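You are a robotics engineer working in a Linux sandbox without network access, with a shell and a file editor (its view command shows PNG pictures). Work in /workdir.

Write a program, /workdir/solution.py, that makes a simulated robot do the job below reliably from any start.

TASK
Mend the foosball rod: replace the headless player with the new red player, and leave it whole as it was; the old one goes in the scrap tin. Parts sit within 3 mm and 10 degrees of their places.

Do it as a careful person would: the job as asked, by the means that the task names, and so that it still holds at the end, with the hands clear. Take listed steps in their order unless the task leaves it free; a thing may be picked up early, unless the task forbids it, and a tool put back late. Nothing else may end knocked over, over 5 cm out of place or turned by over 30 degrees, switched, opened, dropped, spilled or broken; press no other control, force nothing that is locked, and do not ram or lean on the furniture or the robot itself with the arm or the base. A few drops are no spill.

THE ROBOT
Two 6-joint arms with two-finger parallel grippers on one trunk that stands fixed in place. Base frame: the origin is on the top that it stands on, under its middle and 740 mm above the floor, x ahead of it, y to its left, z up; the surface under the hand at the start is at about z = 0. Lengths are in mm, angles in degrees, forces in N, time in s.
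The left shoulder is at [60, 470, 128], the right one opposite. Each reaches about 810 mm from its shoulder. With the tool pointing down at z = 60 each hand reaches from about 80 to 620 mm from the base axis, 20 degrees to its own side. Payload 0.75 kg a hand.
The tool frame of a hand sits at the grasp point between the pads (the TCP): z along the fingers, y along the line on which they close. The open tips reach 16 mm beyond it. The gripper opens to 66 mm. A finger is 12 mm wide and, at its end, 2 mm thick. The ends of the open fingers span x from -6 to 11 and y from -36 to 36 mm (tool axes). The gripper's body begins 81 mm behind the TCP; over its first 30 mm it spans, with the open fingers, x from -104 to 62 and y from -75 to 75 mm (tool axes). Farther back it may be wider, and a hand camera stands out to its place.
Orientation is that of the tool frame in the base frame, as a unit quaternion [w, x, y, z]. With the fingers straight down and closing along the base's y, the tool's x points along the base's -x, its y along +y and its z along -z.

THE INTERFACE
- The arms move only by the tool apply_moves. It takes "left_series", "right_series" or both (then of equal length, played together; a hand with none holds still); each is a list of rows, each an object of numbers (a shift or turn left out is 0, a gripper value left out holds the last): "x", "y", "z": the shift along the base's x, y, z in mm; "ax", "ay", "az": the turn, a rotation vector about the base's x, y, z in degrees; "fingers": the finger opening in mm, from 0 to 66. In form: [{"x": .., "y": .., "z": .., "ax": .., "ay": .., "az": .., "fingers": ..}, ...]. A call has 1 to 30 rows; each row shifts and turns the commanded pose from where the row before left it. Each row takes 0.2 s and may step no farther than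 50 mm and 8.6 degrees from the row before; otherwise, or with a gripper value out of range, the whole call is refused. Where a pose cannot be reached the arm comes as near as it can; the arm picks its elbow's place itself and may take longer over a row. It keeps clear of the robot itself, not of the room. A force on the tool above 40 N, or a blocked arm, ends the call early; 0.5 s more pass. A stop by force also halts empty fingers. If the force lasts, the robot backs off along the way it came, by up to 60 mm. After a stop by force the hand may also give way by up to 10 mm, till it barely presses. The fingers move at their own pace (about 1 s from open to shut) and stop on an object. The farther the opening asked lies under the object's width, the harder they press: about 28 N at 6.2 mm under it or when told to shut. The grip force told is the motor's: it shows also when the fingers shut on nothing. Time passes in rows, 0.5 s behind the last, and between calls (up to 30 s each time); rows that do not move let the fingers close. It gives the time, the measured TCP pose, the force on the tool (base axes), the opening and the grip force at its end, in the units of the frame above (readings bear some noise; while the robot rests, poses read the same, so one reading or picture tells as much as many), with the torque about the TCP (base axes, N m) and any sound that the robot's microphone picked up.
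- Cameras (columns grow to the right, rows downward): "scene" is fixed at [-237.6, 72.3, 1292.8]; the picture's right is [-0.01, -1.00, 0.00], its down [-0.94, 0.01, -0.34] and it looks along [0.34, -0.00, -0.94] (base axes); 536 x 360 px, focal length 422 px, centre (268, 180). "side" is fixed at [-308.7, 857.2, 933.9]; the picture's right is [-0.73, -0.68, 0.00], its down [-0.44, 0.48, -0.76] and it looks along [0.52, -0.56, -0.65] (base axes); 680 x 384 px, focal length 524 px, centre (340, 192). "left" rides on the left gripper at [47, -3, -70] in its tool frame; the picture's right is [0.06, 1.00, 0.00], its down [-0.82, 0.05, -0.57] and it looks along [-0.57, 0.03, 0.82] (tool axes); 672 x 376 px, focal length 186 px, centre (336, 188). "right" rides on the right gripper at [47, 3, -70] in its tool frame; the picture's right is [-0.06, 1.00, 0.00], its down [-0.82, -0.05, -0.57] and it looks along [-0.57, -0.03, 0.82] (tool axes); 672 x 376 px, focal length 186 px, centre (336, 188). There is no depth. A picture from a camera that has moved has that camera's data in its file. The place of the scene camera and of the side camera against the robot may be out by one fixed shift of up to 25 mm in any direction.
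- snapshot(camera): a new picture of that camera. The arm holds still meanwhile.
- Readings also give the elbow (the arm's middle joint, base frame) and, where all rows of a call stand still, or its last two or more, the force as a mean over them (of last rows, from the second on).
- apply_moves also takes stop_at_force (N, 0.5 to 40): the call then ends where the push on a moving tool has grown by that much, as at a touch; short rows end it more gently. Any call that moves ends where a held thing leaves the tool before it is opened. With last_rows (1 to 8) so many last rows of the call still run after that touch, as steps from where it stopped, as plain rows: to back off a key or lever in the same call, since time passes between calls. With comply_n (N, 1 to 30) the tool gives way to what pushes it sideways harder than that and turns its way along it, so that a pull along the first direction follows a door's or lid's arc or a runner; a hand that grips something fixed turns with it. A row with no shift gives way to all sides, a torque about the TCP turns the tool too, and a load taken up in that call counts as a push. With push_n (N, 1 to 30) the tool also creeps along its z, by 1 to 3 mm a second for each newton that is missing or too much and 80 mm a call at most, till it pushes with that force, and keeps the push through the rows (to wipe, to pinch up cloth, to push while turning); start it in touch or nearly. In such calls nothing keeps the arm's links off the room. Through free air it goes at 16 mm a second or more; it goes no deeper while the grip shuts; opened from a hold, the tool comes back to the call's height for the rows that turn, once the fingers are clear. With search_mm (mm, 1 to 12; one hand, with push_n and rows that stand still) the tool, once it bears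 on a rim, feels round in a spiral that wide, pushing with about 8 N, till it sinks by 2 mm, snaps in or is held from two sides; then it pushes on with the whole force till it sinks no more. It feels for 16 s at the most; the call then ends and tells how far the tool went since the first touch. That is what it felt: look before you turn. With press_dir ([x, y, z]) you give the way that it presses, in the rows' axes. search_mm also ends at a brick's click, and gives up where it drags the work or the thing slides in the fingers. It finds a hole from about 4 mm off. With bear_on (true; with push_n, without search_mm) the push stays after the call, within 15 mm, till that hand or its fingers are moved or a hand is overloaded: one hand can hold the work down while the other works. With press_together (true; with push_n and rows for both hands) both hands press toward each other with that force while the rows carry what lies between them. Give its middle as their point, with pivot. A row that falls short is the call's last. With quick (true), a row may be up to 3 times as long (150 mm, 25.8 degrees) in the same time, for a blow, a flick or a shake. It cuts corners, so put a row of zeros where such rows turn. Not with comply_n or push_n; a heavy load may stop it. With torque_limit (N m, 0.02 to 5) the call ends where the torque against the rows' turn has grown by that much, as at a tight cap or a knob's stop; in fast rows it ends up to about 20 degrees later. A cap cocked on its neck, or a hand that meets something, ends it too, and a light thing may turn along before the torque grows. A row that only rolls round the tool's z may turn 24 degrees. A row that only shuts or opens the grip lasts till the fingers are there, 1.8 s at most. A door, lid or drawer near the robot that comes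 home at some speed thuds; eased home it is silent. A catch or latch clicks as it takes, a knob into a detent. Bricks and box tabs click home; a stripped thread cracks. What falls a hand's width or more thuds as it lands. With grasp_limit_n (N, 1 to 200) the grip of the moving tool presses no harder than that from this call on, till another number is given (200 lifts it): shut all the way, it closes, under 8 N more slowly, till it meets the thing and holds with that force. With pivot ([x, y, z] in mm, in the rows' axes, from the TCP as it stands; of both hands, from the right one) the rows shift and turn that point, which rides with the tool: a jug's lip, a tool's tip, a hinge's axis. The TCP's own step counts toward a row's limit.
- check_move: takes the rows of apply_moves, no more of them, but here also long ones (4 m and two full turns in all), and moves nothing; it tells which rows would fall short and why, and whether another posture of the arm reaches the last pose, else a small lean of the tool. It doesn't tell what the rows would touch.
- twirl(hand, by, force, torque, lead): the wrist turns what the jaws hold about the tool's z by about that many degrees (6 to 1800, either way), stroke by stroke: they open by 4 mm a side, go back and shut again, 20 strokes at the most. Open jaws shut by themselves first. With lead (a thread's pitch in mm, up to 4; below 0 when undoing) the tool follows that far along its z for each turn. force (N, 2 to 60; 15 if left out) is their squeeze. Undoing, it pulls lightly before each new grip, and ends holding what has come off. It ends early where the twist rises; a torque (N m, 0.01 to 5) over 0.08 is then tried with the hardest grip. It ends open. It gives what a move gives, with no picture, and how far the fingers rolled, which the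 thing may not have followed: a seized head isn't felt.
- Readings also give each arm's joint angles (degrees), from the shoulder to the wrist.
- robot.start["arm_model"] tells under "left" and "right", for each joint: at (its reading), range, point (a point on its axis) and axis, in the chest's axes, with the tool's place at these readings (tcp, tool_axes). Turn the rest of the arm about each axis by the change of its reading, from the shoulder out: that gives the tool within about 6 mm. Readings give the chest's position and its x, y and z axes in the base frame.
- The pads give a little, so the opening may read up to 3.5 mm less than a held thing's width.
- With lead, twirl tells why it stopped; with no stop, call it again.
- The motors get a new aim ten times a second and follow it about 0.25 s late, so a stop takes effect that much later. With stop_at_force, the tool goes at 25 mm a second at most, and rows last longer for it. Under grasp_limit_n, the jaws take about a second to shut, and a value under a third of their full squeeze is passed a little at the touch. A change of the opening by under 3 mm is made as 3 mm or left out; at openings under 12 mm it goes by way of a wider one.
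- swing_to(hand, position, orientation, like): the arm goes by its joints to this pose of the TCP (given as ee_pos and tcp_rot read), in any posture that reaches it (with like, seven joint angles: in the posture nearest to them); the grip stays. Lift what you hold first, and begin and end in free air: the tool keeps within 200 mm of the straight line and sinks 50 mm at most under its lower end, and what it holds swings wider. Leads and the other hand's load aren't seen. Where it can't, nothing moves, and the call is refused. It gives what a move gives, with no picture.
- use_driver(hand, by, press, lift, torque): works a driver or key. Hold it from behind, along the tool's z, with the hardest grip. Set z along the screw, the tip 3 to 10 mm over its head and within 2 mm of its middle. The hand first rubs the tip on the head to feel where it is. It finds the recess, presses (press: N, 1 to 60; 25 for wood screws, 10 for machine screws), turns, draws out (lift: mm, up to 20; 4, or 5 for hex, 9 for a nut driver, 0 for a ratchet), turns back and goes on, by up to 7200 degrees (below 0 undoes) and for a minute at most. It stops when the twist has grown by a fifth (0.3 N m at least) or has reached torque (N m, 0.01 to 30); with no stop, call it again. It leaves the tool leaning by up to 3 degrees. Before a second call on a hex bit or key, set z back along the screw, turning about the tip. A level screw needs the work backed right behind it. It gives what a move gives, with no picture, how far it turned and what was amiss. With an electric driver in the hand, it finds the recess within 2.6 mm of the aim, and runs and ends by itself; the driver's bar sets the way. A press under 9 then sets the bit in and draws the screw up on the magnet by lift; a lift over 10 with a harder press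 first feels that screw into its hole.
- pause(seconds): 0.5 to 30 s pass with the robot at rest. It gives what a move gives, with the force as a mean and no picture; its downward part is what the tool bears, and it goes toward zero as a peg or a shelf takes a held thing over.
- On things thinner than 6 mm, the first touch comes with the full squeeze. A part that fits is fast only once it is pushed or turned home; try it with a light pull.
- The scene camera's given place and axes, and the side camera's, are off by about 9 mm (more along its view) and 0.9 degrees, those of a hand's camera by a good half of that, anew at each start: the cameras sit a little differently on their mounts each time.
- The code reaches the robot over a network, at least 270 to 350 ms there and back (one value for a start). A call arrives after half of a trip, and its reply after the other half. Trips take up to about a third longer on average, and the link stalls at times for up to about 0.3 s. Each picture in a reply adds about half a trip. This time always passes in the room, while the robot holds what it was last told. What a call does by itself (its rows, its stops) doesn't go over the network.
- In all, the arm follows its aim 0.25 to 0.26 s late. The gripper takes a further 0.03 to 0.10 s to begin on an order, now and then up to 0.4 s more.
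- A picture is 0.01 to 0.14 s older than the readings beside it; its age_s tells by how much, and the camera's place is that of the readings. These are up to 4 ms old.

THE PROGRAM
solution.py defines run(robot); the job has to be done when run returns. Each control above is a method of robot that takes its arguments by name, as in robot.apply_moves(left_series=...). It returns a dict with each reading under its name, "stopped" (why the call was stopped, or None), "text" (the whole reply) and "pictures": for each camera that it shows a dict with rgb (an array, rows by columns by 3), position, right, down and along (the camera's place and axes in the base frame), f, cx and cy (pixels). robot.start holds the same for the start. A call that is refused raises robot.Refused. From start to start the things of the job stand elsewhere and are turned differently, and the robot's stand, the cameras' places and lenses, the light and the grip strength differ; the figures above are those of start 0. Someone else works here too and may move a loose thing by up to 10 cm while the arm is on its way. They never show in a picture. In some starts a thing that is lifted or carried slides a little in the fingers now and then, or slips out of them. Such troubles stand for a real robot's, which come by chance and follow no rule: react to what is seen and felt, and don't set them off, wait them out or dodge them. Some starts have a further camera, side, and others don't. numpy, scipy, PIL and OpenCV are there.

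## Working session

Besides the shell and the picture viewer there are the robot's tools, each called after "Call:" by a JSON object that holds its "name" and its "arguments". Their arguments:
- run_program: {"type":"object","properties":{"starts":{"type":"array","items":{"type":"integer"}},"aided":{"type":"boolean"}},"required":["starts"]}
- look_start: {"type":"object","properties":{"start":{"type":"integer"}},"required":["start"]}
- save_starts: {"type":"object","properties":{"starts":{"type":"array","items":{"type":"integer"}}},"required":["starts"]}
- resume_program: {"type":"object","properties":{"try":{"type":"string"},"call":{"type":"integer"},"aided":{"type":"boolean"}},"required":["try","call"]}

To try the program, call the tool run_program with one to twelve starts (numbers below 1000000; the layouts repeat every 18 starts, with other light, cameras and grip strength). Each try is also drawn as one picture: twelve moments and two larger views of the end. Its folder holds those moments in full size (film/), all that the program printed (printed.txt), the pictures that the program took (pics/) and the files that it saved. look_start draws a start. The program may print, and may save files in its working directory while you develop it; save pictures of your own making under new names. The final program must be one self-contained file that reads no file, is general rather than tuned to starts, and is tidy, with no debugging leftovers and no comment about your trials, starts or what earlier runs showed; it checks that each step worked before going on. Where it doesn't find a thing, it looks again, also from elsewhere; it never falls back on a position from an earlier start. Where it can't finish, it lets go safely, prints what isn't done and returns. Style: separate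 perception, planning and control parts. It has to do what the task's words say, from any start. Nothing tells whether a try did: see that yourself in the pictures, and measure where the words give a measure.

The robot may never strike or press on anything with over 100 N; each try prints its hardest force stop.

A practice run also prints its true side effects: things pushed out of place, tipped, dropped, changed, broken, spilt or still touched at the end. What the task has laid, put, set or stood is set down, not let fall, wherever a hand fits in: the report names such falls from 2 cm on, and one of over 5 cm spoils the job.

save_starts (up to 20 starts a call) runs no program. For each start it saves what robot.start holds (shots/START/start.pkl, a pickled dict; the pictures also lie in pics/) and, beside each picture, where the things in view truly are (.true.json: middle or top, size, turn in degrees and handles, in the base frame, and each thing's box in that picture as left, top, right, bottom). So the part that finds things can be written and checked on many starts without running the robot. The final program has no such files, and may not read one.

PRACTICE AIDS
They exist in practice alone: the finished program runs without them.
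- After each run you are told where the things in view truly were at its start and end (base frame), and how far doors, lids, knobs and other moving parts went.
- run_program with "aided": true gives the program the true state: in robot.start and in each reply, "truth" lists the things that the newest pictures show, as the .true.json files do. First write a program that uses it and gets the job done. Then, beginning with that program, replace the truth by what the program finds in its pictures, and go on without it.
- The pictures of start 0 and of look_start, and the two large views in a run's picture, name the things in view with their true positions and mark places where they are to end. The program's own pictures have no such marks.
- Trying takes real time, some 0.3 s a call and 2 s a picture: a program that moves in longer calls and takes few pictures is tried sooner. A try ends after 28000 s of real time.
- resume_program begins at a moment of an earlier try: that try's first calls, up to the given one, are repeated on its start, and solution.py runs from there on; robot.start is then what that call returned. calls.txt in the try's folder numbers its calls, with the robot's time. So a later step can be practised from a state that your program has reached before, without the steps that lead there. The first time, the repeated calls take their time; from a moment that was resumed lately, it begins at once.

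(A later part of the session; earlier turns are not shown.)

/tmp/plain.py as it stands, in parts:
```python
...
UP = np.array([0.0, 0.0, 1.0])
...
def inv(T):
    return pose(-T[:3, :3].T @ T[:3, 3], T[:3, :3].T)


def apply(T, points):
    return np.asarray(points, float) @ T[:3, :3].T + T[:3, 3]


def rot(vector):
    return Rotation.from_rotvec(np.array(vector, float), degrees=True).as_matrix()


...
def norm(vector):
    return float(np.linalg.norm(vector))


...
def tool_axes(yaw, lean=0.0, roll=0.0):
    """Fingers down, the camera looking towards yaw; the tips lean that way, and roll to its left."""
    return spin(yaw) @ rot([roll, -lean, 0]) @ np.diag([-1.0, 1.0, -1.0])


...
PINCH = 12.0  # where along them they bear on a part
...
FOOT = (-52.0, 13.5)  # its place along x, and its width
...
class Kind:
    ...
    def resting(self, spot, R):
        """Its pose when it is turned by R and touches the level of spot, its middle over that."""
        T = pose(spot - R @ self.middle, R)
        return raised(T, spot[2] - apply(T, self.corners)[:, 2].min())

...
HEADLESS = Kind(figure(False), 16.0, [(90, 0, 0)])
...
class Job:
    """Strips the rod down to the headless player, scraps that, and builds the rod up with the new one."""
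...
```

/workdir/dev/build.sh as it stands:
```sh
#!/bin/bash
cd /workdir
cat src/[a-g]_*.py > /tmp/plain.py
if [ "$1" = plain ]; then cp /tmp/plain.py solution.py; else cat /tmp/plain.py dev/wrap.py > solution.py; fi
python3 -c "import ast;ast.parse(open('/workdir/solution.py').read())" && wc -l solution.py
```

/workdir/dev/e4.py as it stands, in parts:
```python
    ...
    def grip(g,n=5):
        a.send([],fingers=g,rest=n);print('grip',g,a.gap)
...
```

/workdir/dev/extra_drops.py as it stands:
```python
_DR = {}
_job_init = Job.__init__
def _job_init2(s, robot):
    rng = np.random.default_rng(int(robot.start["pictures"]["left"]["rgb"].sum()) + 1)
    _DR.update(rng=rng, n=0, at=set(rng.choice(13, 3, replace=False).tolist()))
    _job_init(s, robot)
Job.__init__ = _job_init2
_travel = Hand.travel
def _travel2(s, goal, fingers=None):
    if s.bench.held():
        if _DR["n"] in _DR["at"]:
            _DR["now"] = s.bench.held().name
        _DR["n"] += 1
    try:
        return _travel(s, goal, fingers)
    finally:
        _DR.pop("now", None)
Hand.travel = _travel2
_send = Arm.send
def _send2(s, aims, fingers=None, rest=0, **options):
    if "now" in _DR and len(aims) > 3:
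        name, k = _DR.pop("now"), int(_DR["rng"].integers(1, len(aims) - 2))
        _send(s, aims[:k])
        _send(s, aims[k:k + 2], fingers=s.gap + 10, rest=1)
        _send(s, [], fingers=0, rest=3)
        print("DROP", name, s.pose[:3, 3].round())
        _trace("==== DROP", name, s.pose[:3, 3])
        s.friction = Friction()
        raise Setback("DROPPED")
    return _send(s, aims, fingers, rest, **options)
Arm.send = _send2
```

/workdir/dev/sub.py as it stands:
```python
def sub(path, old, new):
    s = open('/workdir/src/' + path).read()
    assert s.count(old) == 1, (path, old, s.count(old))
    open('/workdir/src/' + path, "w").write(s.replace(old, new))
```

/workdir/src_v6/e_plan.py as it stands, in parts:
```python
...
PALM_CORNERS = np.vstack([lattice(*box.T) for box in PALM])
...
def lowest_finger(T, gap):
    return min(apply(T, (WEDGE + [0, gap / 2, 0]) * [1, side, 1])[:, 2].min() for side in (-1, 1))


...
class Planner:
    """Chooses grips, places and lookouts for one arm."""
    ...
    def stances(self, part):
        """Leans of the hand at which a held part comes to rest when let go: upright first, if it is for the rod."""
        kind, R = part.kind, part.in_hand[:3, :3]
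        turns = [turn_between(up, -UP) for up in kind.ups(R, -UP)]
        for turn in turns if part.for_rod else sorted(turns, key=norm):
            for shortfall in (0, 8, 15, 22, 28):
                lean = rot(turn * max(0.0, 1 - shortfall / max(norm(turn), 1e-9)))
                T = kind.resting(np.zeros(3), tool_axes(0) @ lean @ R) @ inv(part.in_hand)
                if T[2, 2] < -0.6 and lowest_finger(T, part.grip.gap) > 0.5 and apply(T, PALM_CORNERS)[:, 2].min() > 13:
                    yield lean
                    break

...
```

```bash
cd /workdir; awk -F'[][]' '{split($2,a," "); if (a[1]>=241 && a[1]<=257) print}' runs/030_start131/trace.txt | grep -v anchor | cut -c1-190; echo;  awk -F'[][]' '{split($2,a," "); if (a[1]>=159 && a[1]<=174) print}' runs/030_start132/trace.txt | grep -v anchor| cut -c1-190; echo; grep -E "====" runs/030_start1006/trace.txt | grep -A12 "DROP headless" | cut -c1-170 | tail -12
```

```text
[241  595.7 c  173] fingers< 0 -> 26.8 at [ 279.4 -144.7   23.3] F [3.2 2.9 8.8]
[242  595.7 c  173] see_held< True in_hand [52.4 13.6 11.1] slant 90.0 pose [ 253.8 -192.4   12.2] yaw -103.8 tilt 89.8 q 0.81 sc 0.85 body 0.90 shown 0.75
[242  595.7 c  173] scrap> ==== right headless player hand [ 253.8 -192.4   12.2] yaw -103.8 tilt 89.8
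[243  598.4 c  173] move< goal [ 279.7 -144.9   75.7] miss [-0.7  0.2 -2.3] rot [0.1 0.1 0.2] F [-0.2 -0.8 -9.6] gap 26.8
[244  598.4 c  173] see_held< True in_hand [52.6 13.6 10.3] slant 90.0 pose [ 253.4 -192.5   63.3] yaw -103.7 tilt 90.0 q 0.90 sc 0.88 body 0.91 shown 0.74
[245  601.6 c  174] travel< goal [ 290.2 -152.5  155.8] y82 l3 r-0 miss [-1.1  1.7 -1.5] rot [ 0.1  0.3 -0.1] F [-0.9  0.2 -8.9] gap 26.8
[246  601.6 c  174] see_held< True in_hand [52.6 13.6 10.4] slant 90.0 pose [ 269.4 -200.5  142.3] yaw -97.4 tilt 89.6 q 0.92 sc 0.90 body 0.91 shown 0.74
[246  601.6 c  174] see_tin_in_place< True [ 287.  -174.9   -0.5] yaw 89.7 tilt 0.0 q 0.95 sc 0.97 body 0.97 shown 0.31
[247  604.7 c  174] travel< goal [ 290.2 -148.8   80.6] y82 l3 r-0 miss [-0.6 -0.1 -1.1] rot [0.1 0.1 0.2] F [0.9 1.9 5.3] gap 26.8
[248  604.7 c  174] see_held< True in_hand [52.6 13.6 10.6] slant 90.0 pose [ 269.8 -199.1   66.5] yaw -96.9 tilt 89.8 q 0.89 sc 0.90 body 0.90 shown 0.74
[248  604.7 c  175] see_tin_in_place< True [ 286.6 -174.5   -1.8] yaw 89.7 tilt 0.1 q 1.00 sc 0.99 body 0.99 shown 0.25
[249  607.5 c  175] move< goal [ 290.5 -146.2   32.6] miss [ 0.2 -0.9  0.4] rot [0.3 0.1 0.2] F [2.1 2.1 6.1] gap 26.8
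[250  608.9 c  175] move< goal [ 290.5 -146.2   27.6] miss [0.2 0.  0.6] rot [0.2 0.2 0.2] F [1.  0.  4.8] gap 26.8
[251  610.4 c  175] move< goal [ 290.5 -146.2   24.1] miss [-0.2 -0.8  0.9] rot [0.3 0.1 0.2] F [-1.4  0.6  7.5] gap 26.8
[252  611.6 c  175] move< goal [ 290.5 -146.2   21.6] miss [0.6 0.6 2.9] rot [ 0.5 -0.1  0.2] F [-6.4 -9.3  6.5] gap 26.8
[253  613.9 c  175] fingers< 50.00026708470327 -> 49.8 at [ 291.3 -145.5   24.6] F [0.4 1.1 0.9]
[254  615.8 c  175] move< goal [ 290.9 -147.7   71. ] miss [-0.4 -0.1  0.5] rot [ 0.1 -0.2  0.2] F [-0.2 -0.8 -8. ] gap 49.8
[255  615.8 c  175] see_in_place< True [ 271.3 -195.3   12.2] yaw -97.1 tilt 90.0 q 0.84 sc 0.85 body 0.90 shown 1.00
[256  618.7 c  175] travel< goal [ 268.4 -198.3  130. ] y53 l0 r0 miss [-1.7 -0.4  1.2] rot [-0.1 -0.2 -0.2] F [ 8.1 12.2  0.8] gap 65.8
[257  618.7 c  175] see_tin< True [ 286.8 -174.9   -0.3] yaw 89.8 tilt 0.1 q 0.89 sc 0.93 body 0.93 shown 0.98

[159  374.5 c  116] see_held< True in_hand [-51.5 -13.5  10.7] slant 90.0 pose [321.1 -52.   11.8] yaw 82.2 tilt 89.9 q 0.75 sc 0.78 body 0.85 shown 1.00
[159  374.5 c  116] scrap> ==== right headless player hand [321.1 -52.   11.8] yaw 82.2 tilt 89.9
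[160  377.4 c  116] move< goal [ 300.6 -101.    75.3] miss [-0.9 -0.8 -3.2] rot [-0.4  0.  -0.4] F [ 2.   2.  -8.5] gap 26.8
[161  377.4 c  116] see_held< True in_hand [-52.4 -13.3   9.6] slant 90.0 pose [321.8 -52.1  62. ] yaw 82.1 tilt 89.9 q 0.91 sc 0.87 body 0.87 shown 1.00
[162  382.4 c  117] travel< goal [272.3 -72.  154.2] y-0 l-3 r-0 miss [ 0.4  0.5 -0.2] rot [-0.5 -0.5 -0.3] F [ 0.2  0.5 -7.8] gap 26.8
[163  382.4 c  117] see_held< True in_hand [-52.7 -13.5   9.9] slant 90.0 pose [325.4 -81.9 142. ] yaw -0.0 tilt 89.0 q 0.90 sc 0.82 body 0.88 shown 1.00
[163  382.4 c  117] see_tin_in_place< True [293.1 -69.   -0.9] yaw 90.3 tilt 0.0 q 0.90 sc 1.00 body 1.00 shown 0.81
[164  385.6 c  118] travel< goal [268.  -69.1  80.6] y-0 l-4 r-0 miss [ 0.5  0.6 -0.2] rot [-0.5 -0.3 -0.3] F [0.8 2.1 5.3] gap 26.8
[165  385.6 c  118] see_held< True in_hand [-52.7 -13.5   9.8] slant 90.0 pose [320.6 -82.9  67.7] yaw 0.3 tilt 89.5 q 0.95 sc 0.87 body 0.88 shown 1.00
[165  385.6 c  118] see_tin_in_place< True [293.6 -68.3  -1.3] yaw 90.4 tilt 0.0 q 0.77 sc 0.99 body 0.99 shown 0.64
[166  388.4 c  118] move< goal [264.4 -69.   32.7] miss [-0.8  0.7  0.7] rot [-0.3 -0.2  0.1] F [1.2 1.6 5.1] gap 26.8
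[167  389.9 c  118] move< goal [264.4 -69.   27.7] miss [-1.3  1.2  0.1] rot [-0.2 -0.2  0.3] F [1.4 0.6 4.8] gap 26.8
[168  391.4 c  118] move< goal [264.4 -69.   24.2] miss [-1.5  1.3  1. ] rot [-0.1 -0.3 -0. ] F [3.  5.  8.3] gap 26.8
[169  392.6 c  118] move< goal [264.4 -69.   21.7] miss [-1.1  2.   3.4] rot [ 0.1 -0.5 -0. ] F [ 0.9  2.  11.7] gap 26.8
[170  394.5 c  118] fingers< 50.00027783315685 -> 49.9 at [262.7 -68.1  21.8] F [0.5 1.4 5.5]
[171  396.4 c  118] move< goal [265.8 -67.9  71. ] miss [-2.5  2.1  0.1] rot [0.1 0.4 0.8] F [ 0.4 -0.1 -8.8] gap 49.9
[172  396.4 c  118] see_in_place< True [315.2 -81.5  13.3] yaw 0.3 tilt 90.0 q 0.91 sc 0.83 body 0.89 shown 1.00
[173  400.2 c  118] travel< goal [278.5 -94.3 130. ] y60 l0 r0 miss [ 0.7 -1.   0.8] rot [ 0.2 -0.5  0. ] F [-0.2  1.9 -7.4] gap 65.8
[174  400.2 c  119] see_tin< True [292.7 -70.7  -1.3] yaw 90.3 tilt 0.1 q 0.90 sc 0.94 body 0.94 shown 0.98

[171  396.5 c  109] recover> ==== right
[173  400.0 c  109] find> ==== right headless player None [228.3 -97.2  73.9] yaw 92.0 tilt 89.8
[175  402.2 c  113] examine> ==== right headless player loose [ 244.3 -117.8   13.5] yaw 128.3 tilt 90.0
[179  412.8 c  122] take> ==== right headless player loose [ 244.2 -119.1   14.9] yaw 124.1 tilt 86.2 grip [ 253.3 -112.7   27.5] y125 l0 r-14 gap 55
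[187  432.1 c  124] scrap> ==== right headless player hand [ 245.6 -118.6    9. ] yaw 120.9 tilt 70.3
[202  462.1 c  127] take> ==== left new player loose [248.7  40.8  -0.6] yaw 78.3 tilt 0.0 grip [251.5  40.2  28. ] y78 l0 r14 gap 48
[210  474.5 c  128] fit> ==== left new player hand [243.7  42.6   1.2] yaw 78.1 tilt 13.9
[212  477.2 c  128] thread> ==== left new player hand [259.8  44.3  52.4] yaw 78.4 tilt 13.2
[227  506.3 c  130] take> ==== left upper spacer loose [248.3 303.8   0.6] yaw -60.3 tilt 0.0 grip [248.3 303.8  24.6] y-60 l0 r0 gap 40
[235  518.5 c  131] fit> ==== left upper spacer hand [249.4 304.8   0.5] yaw -60.7 tilt 0.3
[237  521.2 c  131] thread> ==== left upper spacer hand [249.4 304.9  54.8] yaw -60.7 tilt 0.4
[253  548.4 c  133] take> ==== left top player loose [ 68.6 175.9  -0.1] yaw -89.0 tilt 0.0 grip [ 68.6 175.9  28.9] y-89 l0 r0 gap 41
```

```bash
cd /workdir; cat > /tmp/ed.py <<'E'
exec(open('/workdir/dev/sub.py').read())
sub("e_plan.py", '''            for shortfall in (0, 8, 15, 22, 28):
                lean = rot(turn * max(0.0, 1 - shortfall / max(norm(turn), 1e-9)))
                T = kind.resting(np.zeros(3), tool_axes(0) @ lean @ R) @ inv(part.in_hand)
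                if T[2, 2] < -0.6 and lowest_finger(T, part.grip.gap) > 0.5 and apply(T, PALM_CORNERS)[:, 2].min() > 13:
''', '''            for shortfall, tips in (0, 0.5), (8, 0.5), (15, 0.5), (22, 0.5), (28, 0.5), (0, -4), (15, -4):
                lean = rot(turn * max(0.0, 1 - shortfall / max(norm(turn), 1e-9)))
                T = kind.resting(np.zeros(3), tool_axes(0) @ lean @ R) @ inv(part.in_hand)
                if T[2, 2] < -0.6 and lowest_finger(T, gap) > tips and apply(T, PALM_CORNERS)[:, 2].min() > 13:
''')
sub("e_plan.py", "kind, R = part.kind, part.in_hand[:3, :3]\n", "kind, R, gap = part.kind, part.in_hand[:3, :3], part.grip.gap\n")
E
python3 /tmp/ed.py; cat src/f_control.py | sed -n 95,215p
cat > dev/extra.py <<'E'
exec(open("/workdir/dev/extra_drops.py").read())
_ji = Job.__init__
def _ji3(s, robot):
    _ji(s, robot)
    _DR["at"] = {4}
    s.steps = s.steps[:6]
Job.__init__ = _ji3
_aw = Planner.awkwardness
def _aw2(s, part, grip):
    return _aw(s, part, grip) - 30 * (part.kind is HEADLESS and apply(grip.on_part, PINCH * UP)[0] < FOOT[0] / 2)
Planner.awkwardness = _aw2
E
dev/build.sh
```

```text
            way, last = np.where(moves, np.sign(change), way), np.where(moves, q, last)
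            q_aim = np.where(moves, q + np.where(way > 0, lead[0], lead[1]), q_aim)
            aims.append(self.kin.forward(q_aim))
        self.send(aims, rest=1, **options)
        if learn:
            self.friction.learn(self.q, way, q_aim - self.q, run)

    @staticmethod
    def shares(rows, ease):
        """The shares of a way that is so many rows long at which its rows end."""
        ends = [rows - left for left in ((0.6, 0.2) if ease else ()) if left < 0.7 * rows] + [rows]
        return np.r_[np.linspace(0, ends[0], int(np.ceil(ends[0])) + 1)[1:-1], ends] / rows

    def line(self, goal, pace, **options):
        """Goes straight to a pose, at most pace mm a row. Wrist joints that would only stick are left alone."""
        step, q, path = step_between(self.pose, goal), self.q, []
        poses = [stepped(self.pose, step * share)
                 for share in self.shares(max(norm(step[:3]) / pace, norm(step[3:]) / 7, 0.01), pace > 6)]
        for T in poses:
            q = self.kin.inverse(T, q)
            if q is None or self.kin.margin(q) < 1:
                raise NoWay("a pose is out of the arm's reach")
            path.append(q)
        idle = np.abs(np.array(path) - self.q).max(axis=0) < self.STICKS
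        for q, T in zip(path, poses):
            q[idle] = self.q[idle]
            now, J, _ = self.kin.chain(q)
            q[:3] += np.linalg.solve(J[:3, :3], T[:3, 3] - now[:3, 3])
        self.follow(path, **options)

    def sweep(self, postures, **options):
        """Goes by its joints through these postures, slowing at each."""
        path, last = [], self.q
        for q in postures:
            poses = [self.kin.forward(between) for between in np.linspace(last, q, 9)]
            steps = np.array([step_between(a, b) for a, b in zip(poses, poses[1:])])
            rows = 8 * (np.linalg.norm(steps.reshape(-1, 2, 3), axis=2) / [38, 7.5]).max()
            path += [last + (q - last) * share for share in self.shares(max(rows, 0.01), True)]
            last = q
        self.follow(path, **options)


class Hand:
    """Moves the hand in the true frame."""

    def __init__(self, arm, calibration, planner):
        self.arm, self.calibration, self.planner, self.bench = arm, calibration, planner, planner.bench

    def pose(self):
        return self.calibration.true(self.arm.pose, self.arm.q)

    def miss(self, goal):
        return self.pose()[:3, 3] - goal[:3, 3]

    def move(self, goal, pace=20.0, **options):
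        options.setdefault("learn", not self.threaded())
        self.arm.line(self.calibration.reading(goal, self.arm.q)[0], pace, **options)

    def travel(self, goal, fingers=None):
        """Goes to a pose by a free way."""
        kin, start = self.arm.kin, self.pose()
        q = kin.inverse(start, self.arm.q)
        route = self.planner.space(max(self.arm.gap, fingers or 0)).route(start, self.arm.q if q is None else q, goal)
        self.arm.sweep([self.calibration.reading(kin.forward(q), q)[1] for q in route], fingers=fingers)

    def threaded(self):
        """Whether the hand holds a part that is on the rod."""
        held = self.bench.held()
        if held is None:
            return False
        mouth = (self.pose() @ held.in_hand)[:3, 3]
        return self.bench.from_rod(mouth) < 8 and mouth[2] < ROD_TOP

    def rise(self):
        """Draws back till fingers and load are over the rod, or over the parts on the table."""
        now, held = self.pose(), self.bench.held()
        tips = apply(now, TIP * UP)
        lowest = tips[2] if held is None else apply(now @ held.in_hand, held.kind.corners)[:, 2].min()
        at_rod = self.bench.from_rod(tips) < 30
        height = (ROD_TOP + (22 if held else 30) if at_rod else HOVER) - lowest
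        if height < 8:
            return
        space, pace = self.planner.space(self.arm.gap), 12 if self.threaded() else 20
        goals = [raised(now, height)] if at_rod else [backed(now, height), raised(now, height)]
        goal = max(goals, key=lambda T: min(space.room_at(T), 3))
        for extra in (0, 15, 30):
            self.move(raised(goal, extra), pace)
            if self.miss(goal)[2] > -12:
                return
        raise Setback("the hand is stuck")

    def touch_down(self, goal, deepest):
        """Lowers the hand to a pose, and below it till it bears on something."""
        self.move(raised(goal, 7), 14)
        for z in np.r_[2.0, np.arange(-1.5, -deepest - 0.1, -2.5)]:
            self.move(raised(goal, z), 4, learn=False)
            if z < 0 and self.miss(goal)[2] - z > 1.8:
                break

    def press(self, top, sound):
        """Presses straight down on what it touches at pose top, harder at each step, till it hears this sound."""
        for _ in range(20):
            if sound in self.arm.sounds or self.miss(top)[2] < -8:
                break
            last = norm(self.arm.force) > 34  # the robot stops at 40 N, so this step has to do
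            drift = self.miss(top) * [1, 1, 0]
            self.arm.send([shifted(self.arm.aim, -(12 if last else 3) * UP - 0.5 * drift)], rest=1)
            if last:
                break

    def fingers(self, gap, squeeze=200.0):
        self.arm.send([], fingers=gap, rest=3, grasp_limit_n=squeeze)

    def holds(self):
        return self.arm.gap > 10.5
2155 solution.py
```

Call:
{"name": "run_program", "arguments": {"starts": [130,131], "aided": true}}

```text
start 130: the program ran to its end; ended at 317 s after 132 calls; force stops 0; side effects: none; picture: runs/031_start130/film.png
truly, at the start (base frame, mm): rubber buffer middle [240.0, 150.0, 69.0], turned -90.0 degrees; red player middle [240.0, 162.0, 90.0], turned -90.0 degrees; white spacer middle [240.0, 150.0, 117.0], turned -90.0 degrees; red player middle [96.0, 177.0, 14.0], turned -19.0 degrees; white spacer middle [240.0, 150.0, 171.0], turned -90.0 degrees; red player middle [240.0, 162.0, 197.0], turned -90.0 degrees; rubber buffer middle [240.0, 151.0, 219.0], turned -90.0 degrees; yellow end cap middle [240.0, 150.0, 238.0], turned -90.0 degrees; headless player middle [240.0, 172.0, 144.0], turned -90.0 degrees; foot scrap top [290.0, -120.0, 4.0], turned -90.0 degrees; yellow dip pot middle [150.0, -250.0, 19.0], turned -83.0 degrees
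truly, at the end (base frame, mm): rubber buffer middle [240.0, 150.0, 69.0], turned -90.0 degrees; red player middle [240.0, 162.0, 90.0], turned -90.0 degrees; white spacer middle [240.0, 150.0, 117.0], turned -90.0 degrees; red player middle [96.0, 177.0, 14.0], turned -19.0 degrees; white spacer middle [397.0, 345.0, 13.0], turned -91.0 degrees; red player middle [131.0, 87.0, 14.0], turned -65.0 degrees; rubber buffer middle [343.0, 170.0, 7.0], turned -30.0 degrees; yellow end cap middle [345.0, 248.0, 11.0], turned -90.0 degrees; headless player middle [290.0, -118.0, 13.0], turned 83.0 degrees; foot scrap top [290.0, -120.0, 4.0], turned -90.0 degrees; yellow dip pot middle [150.0, -250.0, 19.0], turned -83.0 degrees
DROP headless player [190.  35. 211.]
Trying again to put the headless player in the tin, as DROPPED.
robot time 316.7 calls 132 cpu 102

start 131: the program ran to its end; ended at 422 s after 184 calls; force stops 0; side effects: none; picture: runs/031_start131/film.png
truly, at the start (base frame, mm): rubber buffer middle [240.0, 100.0, 69.0], turned -90.0 degrees; red player middle [240.0, 112.0, 90.0], turned -90.0 degrees; white spacer middle [240.0, 100.0, 117.0], turned -90.0 degrees; red player middle [276.0, 203.0, 14.0], turned 30.0 degrees; white spacer middle [240.0, 100.0, 171.0], turned -90.0 degrees; red player middle [240.0, 112.0, 197.0], turned -90.0 degrees; rubber buffer middle [240.0, 101.0, 219.0], turned -90.0 degrees; yellow end cap middle [240.0, 100.0, 238.0], turned -90.0 degrees; headless player middle [240.0, 122.0, 144.0], turned -90.0 degrees; foot scrap top [290.0, -170.0, 4.0], turned -90.0 degrees; foosball rod leaflet middle [589.0, 520.0, 133.0], turned -110.0 degrees; yellow dip pot middle [150.0, -300.0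, 19.0], turned -83.0 degrees; scrap tin middle [290.0, -170.0, 14.0], turned -90.0 degrees
truly, at the end (base frame, mm): red player middle [240.0, 112.0, 90.0], turned -90.0 degrees; white spacer middle [240.0, 100.0, 117.0], turned -90.0 degrees; red player middle [276.0, 203.0, 14.0], turned 30.0 degrees; white spacer middle [190.0, 224.0, 13.0], turned 1.0 degrees; red player middle [365.0, 287.0, 14.0], turned -90.0 degrees; rubber buffer middle [340.0, 123.0, 7.0], turned -31.0 degrees; yellow end cap middle [143.0, 125.0, 11.0], turned -140.0 degrees; headless player middle [291.0, -170.0, 13.0], turned 82.0 degrees; foot scrap top [290.0, -170.0, 4.0], turned -90.0 degrees; foosball rod leaflet middle [589.0, 520.0, 133.0], turned -110.0 degrees; yellow dip pot middle [150.0, -300.0, 19.0], turned -83.0 degrees; scrap tin middle [290.0, -170.0, 14.0], turned -90.0 degrees
DROP headless player [185. 104. 341.]
Trying again to put the headless player in the tin, as DROPPED.
Trying again to put the headless player in the tin, as it is not where it was.
robot time 421.6 calls 184 cpu 116
```

```bash
cd /workdir; rm dev/extra.py; for s in 130 131; do grep -E "====" runs/031_start$s/trace.txt | grep -A22 "DROP headless" | grep -E "take|scrap|park" | cut -c1-170; echo; done
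```

```text
[109  266.8 c   98] take> ==== right headless player loose [179.2  62.8   9. ] yaw 78.6 tilt 90.0 grip [182.6   9.1  21. ] y79 l0 r0 gap 50
[117  290.1 c   99] scrap> ==== right headless player hand [178.2  62.4   8.8] yaw 77.5 tilt 90.0

[100  248.4 c   81] take> ==== left headless player loose [ 72.6 136.6   8.3] yaw -178.7 tilt 90.0 grip [ 72.2 150.6  20.3] y1 l0 r0 gap 50
[108  266.8 c   82] park> ==== left headless player hand [ 71.  138.3   7.5] yaw 179.7 tilt 89.9
[128  311.3 c   86] take> ==== right headless player loose [149.8  -4.3   8.7] yaw 89.2 tilt 90.0 grip [163.1 -56.5  20.7] y89 l0 r0 gap 50
[138  331.5 c  109] take> ==== right headless player loose [94.9 11.9  8.6] yaw 97.0 tilt 90.0 grip [115.7 -43.   19.4] y97 l25 r0 gap 50
[146  361.5 c  111] scrap> ==== right headless player hand [94.9 12.5 10.9] yaw 96.9 tilt 89.8
[148  364.4 c  111] park> ==== right headless player hand [ 97.6 -13.6  65.4] yaw 97.5 tilt 89.5
[160  382.0 c  112] take> ==== right headless player loose [ 149.4 -120.9    8. ] yaw 58.1 tilt 90.0 grip [ 133.8 -172.5   20. ] y58 l0 r0 gap 50
[168  392.8 c  113] scrap> ==== right headless player hand [ 149.1 -120.6    7.6] yaw 57.8 tilt 89.9
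```

```bash
cd /workdir; cat src/a_geom.py; sed -n 1,95p src/f_control.py
```

```text
"""Mend the foosball rod: swap the headless player for the new one.

Lengths are in mm and angles in degrees; poses are 4 x 4 matrices.
"""
import itertools
from contextlib import suppress
from functools import partial

import cv2
import numpy as np
from scipy.linalg import block_diag
from scipy.sparse.csgraph import dijkstra
from scipy.spatial import ConvexHull
from scipy.spatial.transform import Rotation


class Setback(Exception):
    """A step has not worked, and may be tried again."""


class NoWay(Setback):
    """The arm cannot get to a pose, and has not moved."""


class Trouble(Exception):
    """The job cannot be finished."""


RANDOM = np.random.default_rng(0)


# ======================================================================
# Geometry
# ======================================================================

UP = np.array([0.0, 0.0, 1.0])


def pose(p=(0, 0, 0), R=None):
    T = np.eye(4)
    T[:3, 3] = p
    if R is not None:
        T[:3, :3] = R
    return T


def inv(T):
    return pose(-T[:3, :3].T @ T[:3, 3], T[:3, :3].T)


def apply(T, points):
    return np.asarray(points, float) @ T[:3, :3].T + T[:3, 3]


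def rot(vector):
    return Rotation.from_rotvec(np.array(vector, float), degrees=True).as_matrix()


def rotvec(R):
    return Rotation.from_matrix(R).as_rotvec(degrees=True)


def spin(angle):
    return rot([0, 0, angle])


def turn_between(a, b):
    """The shortest turn, as a rotation vector, from one direction to another."""
    axis = np.cross(a, b)
    angle = np.degrees(np.arctan2(norm(axis), np.dot(a, b)))
    return angle * (axis / norm(axis) if norm(axis) > 1e-9 else np.array([1.0, 0.0, 0.0]))


def wrap(angle):
    return (angle + 180.0) % 360.0 - 180.0


def heading(vector):
    return float(np.degrees(np.arctan2(vector[1], vector[0])))


def norm(vector):
    return float(np.linalg.norm(vector))


def shifted(T, shift):
    return pose(T[:3, 3] + shift, T[:3, :3])


def raised(T, height):
    return shifted(T, height * UP)


def backed(T, height):
    """The tool's pose after it has drawn back along its fingers, till it is so much higher."""
    return shifted(T, T[:3, 2] * height / T[2, 2])


def at_height(T, z):
    return raised(T, z - T[2, 3])


def apart(a, b):
    """The distance between two points, seen from above."""
    return norm(a[:2] - b[:2])


def step_between(A, B):
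    """The shift and the turn, in the outer axes, that take pose A to pose B."""
    return np.r_[B[:3, 3] - A[:3, 3], rotvec(B[:3, :3] @ A[:3, :3].T)]


def stepped(T, step):
    return pose(T[:3, 3] + step[:3], rot(step[3:]) @ T[:3, :3])


def motion_about(frame, step):
    """The motion that shifts and turns frame by a step in its own axes."""
    return frame @ pose(step[:3], rot(step[3:])) @ inv(frame)


def cross_matrix(v):
    return np.array([[0, -v[2], v[1]], [v[2], 0, -v[0]], [-v[1], v[0], 0]])


def tool_axes(yaw, lean=0.0, roll=0.0):
    """Fingers down, the camera looking towards yaw; the tips lean that way, and roll to its left."""
    return spin(yaw) @ rot([roll, -lean, 0]) @ np.diag([-1.0, 1.0, -1.0])


class Kinematics:
    """The six working joints of one arm, in the base frame."""

    JOINTS = [0, 1, 3, 4, 5, 6]

    def __init__(self, model, chest):
        self.zero = np.array(model["at"])[self.JOINTS]
        self.limits = np.array(model["range"])[self.JOINTS]
        self.points = apply(chest, np.array(model["point"])[self.JOINTS])
        axes = np.array(model["axis"])[self.JOINTS] @ chest[:3, :3].T
        self.axes = axes / np.linalg.norm(axes, axis=1, keepdims=True)
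        tool = Rotation.from_matrix(np.array(model["tool_axes"]).T).as_matrix()
        self.tool = chest @ pose(model["tcp"], tool)
        self.shoulder, elbow, wrist = self.points[[1, 2, 4]]
        self.wrist = apply(inv(self.tool), wrist)
        self.reach = 0.98 * (norm(elbow - self.shoulder) + norm(wrist - elbow))

    def chain(self, q):
        """The tool's pose, its Jacobian (per degree) and a point of each joint."""
        turns = Rotation.from_rotvec(self.axes * (q - self.zero)[:, None], degrees=True)
        T, axes, points = np.eye(4), [], []
        for axis, point, R in zip(self.axes, self.points, turns.as_matrix()):
            axes.append(T[:3, :3] @ axis)
            points.append(apply(T, point))
            T = T @ pose(point - R @ point, R)
        T = T @ self.tool
        axes, points = np.array(axes), np.array(points)
        return T, np.vstack([np.radians(np.cross(axes, T[:3, 3] - points)).T, axes.T]), points

    def forward(self, q):
        return self.chain(q)[0]

    def inverse(self, T, seed):
        """The joint angles near seed that give pose T, or None."""
        q = np.array(seed, float)
        for _ in range(40):
            now, J, _ = self.chain(q)
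            miss = step_between(now, T)
            if np.abs(miss).max() < 0.002:
                return q
            change = np.linalg.solve(J.T @ J + 1e-5 * np.eye(6), J.T @ miss)
            q += change * min(1.0, 20.0 / np.abs(change).max())
        return None

    def solve(self, T):
        """The joint angles for pose T with the elbow up, well within their ranges, or None."""
        out = apply(T, self.wrist) - self.shoulder
        if norm(out) > self.reach:
            return None
        roll = wrap(heading(T[:3, 1]) - 90 - heading(out))
        q = self.inverse(T, [heading(out) * self.axes[0, 2], 0, 80, 0, 90, roll * self.axes[5, 2]])
        return q if q is not None and self.margin(q) > 6 and q[4] > 8 else None

    def margin(self, q):
        """How far the nearest joint is from the end of its range."""
        return float(np.minimum(q - self.limits[:, 0], self.limits[:, 1] - q).min())


# ======================================================================
# Control
# ======================================================================

class Friction:
    """Learns by how much each joint stays behind its aim, as it rises and as it falls."""

    USUAL = np.array([[0.2, 0.3, 0.1, 0.4, 0.5, 0.3], [-0.2, -1.8, -1.0, -0.4, -0.2, -0.3]])
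    SPREAD = np.array([0.15, 0.7, 0.6, 0.25, 0.3, 0.2])
    NOISE = np.array([0.12, 0.15, 0.15, 0.2, 0.17, 0.2])

    def __init__(self):
        self.notes = [np.zeros((0, 6)) for _ in range(6)]

    @staticmethod
    def place(q):
        return q[[1, 2, 4]] / 30.0

    def learn(self, q, way, lag, run):
        for j in np.flatnonzero(way):
            usual = self.USUAL[int(way[j] < 0), j]
            note = [*self.place(q), way[j], lag[j] - usual, self.NOISE[j] * (1 if run[j] > 0.6 else 1.8)]
            self.notes[j] = np.vstack([self.notes[j][-59:], note])

    def lead(self, q):
        lead = self.USUAL.copy()
        for j, notes in enumerate(self.notes):
            asked = np.array([[*self.place(q), way] for way in (1, -1)])
            both = np.vstack([asked, notes[:, :4]])
            near = np.exp(-0.5 * ((both[:, None, :3] - both[:, :3]) ** 2).sum(axis=2))
            K = self.SPREAD[j] ** 2 * (0.5 + 0.5 * near) * (0.7 + 0.3 * np.outer(both[:, 3], both[:, 3]))
            if len(notes):
                lead[:, j] += K[:2, 2:] @ np.linalg.solve(K[2:, 2:] + np.diag(notes[:, 5] ** 2), notes[:, 4])
        return lead


class Arm:
    """Moves one arm in the frame of its own readings, with each joint's aim leading by its friction."""

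    STICKS = np.array([0.0, 0.0, 0.0, 0.4, 0.2, 0.6])

    def __init__(self, robot, side):
        self.robot, self.side = robot, side
        start = robot.start
        chest = pose(start["chest position"], np.array(start["chest axes"]).T)
        self.kin, self.friction = Kinematics(start["arm_model"][side], chest), Friction()
        self.sounds = ""
        self.note(start)
        self.aim = self.pose.copy()

    def note(self, reply):
        w, x, y, z = reply[self.side + "_tcp_rot"]
        self.gap = reply[self.side + "_finger_gap"]
        self.force = np.array(reply[self.side + "_wrist_force"])
        self.sounds += str(reply.get("heard") or "")
        self.q = np.array(reply[self.side + "_joint angles"])[Kinematics.JOINTS]
        self.locate(pose(reply[self.side + "_ee_pos"], Rotation.from_quat([x, y, z, w]).as_matrix()))

    def locate(self, T):
        self.pose = T
        q = self.kin.inverse(T, self.q)
        if q is not None:
            self.q = q

    def send(self, aims, fingers=None, rest=0, **options):
        """Plays a series of aims, a row each."""
        rows = []
        for aim in aims:
            step = step_between(self.aim, aim)
            count = max(1, int(np.ceil(max(norm(step[:3]) / 49, norm(step[3:]) / 8.4))))
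            rows += [dict(zip(("x", "y", "z", "ax", "ay", "az"), map(float, step / count))) for _ in range(count)]
            self.aim = aim
        rows += [{"x": 0.0} for _ in range(rest)]
        if fingers is not None:
            rows[0]["fingers"] = float(fingers)
        for first in range(0, len(rows), 30):
            reply = self.robot.apply_moves(**{self.side + "_series": rows[first:first + 30]}, **options)
            self.note(reply)
            if reply["stopped"] or "out of reach" in reply["text"]:
                self.aim, self.friction = self.pose.copy(), Friction()
                raise Setback(f"the arm stopped: {reply['stopped'] or 'it gets no farther'}")

    def follow(self, path, learn=True, **options):
        """Runs through the joint angles of path, one set a row."""
        q_aim = self.kin.inverse(self.aim, self.q)
        q_aim = self.q.copy() if q_aim is None else q_aim
        leads = np.linspace(self.friction.lead(path[0]), self.friction.lead(path[-1]), len(path))
        last, way, run, aims = self.q.copy(), np.zeros(6), np.zeros(6), []
        for q, lead in zip(path, leads):
            change = q - last
            moves = (np.abs(change) > 0.04) | (change * way > 0)
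            run = np.where(moves, np.abs(change) + run * (change * way > 0), run)
            way, last = np.where(moves, np.sign(change), way), np.where(moves, q, last)
```

```bash
cd /workdir; rm -rf src_v6; cp -r src src_v6; dev/build.sh plain; awk 'length > 120' solution.py; grep -nE "open\(|pickle|truth|import |print\(" solution.py; python3 -m pyflakes solution.py 2>&1 | head
```

```text
2075 solution.py
5:import itertools
6:from contextlib import suppress
7:from functools import partial
9:import cv2
10:import numpy as np
11:from scipy.linalg import block_diag
12:from scipy.sparse.csgraph import dijkstra
13:from scipy.spatial import ConvexHull
14:from scipy.spatial.transform import Rotation
1990:                print(f"Trying again to {name}, as {setback}.")
2073:        print(f"Stopped, as {trouble}. Not done: {'; '.join(name for name, _ in job.steps)}.")
python3.13: No module named pyflakes
```

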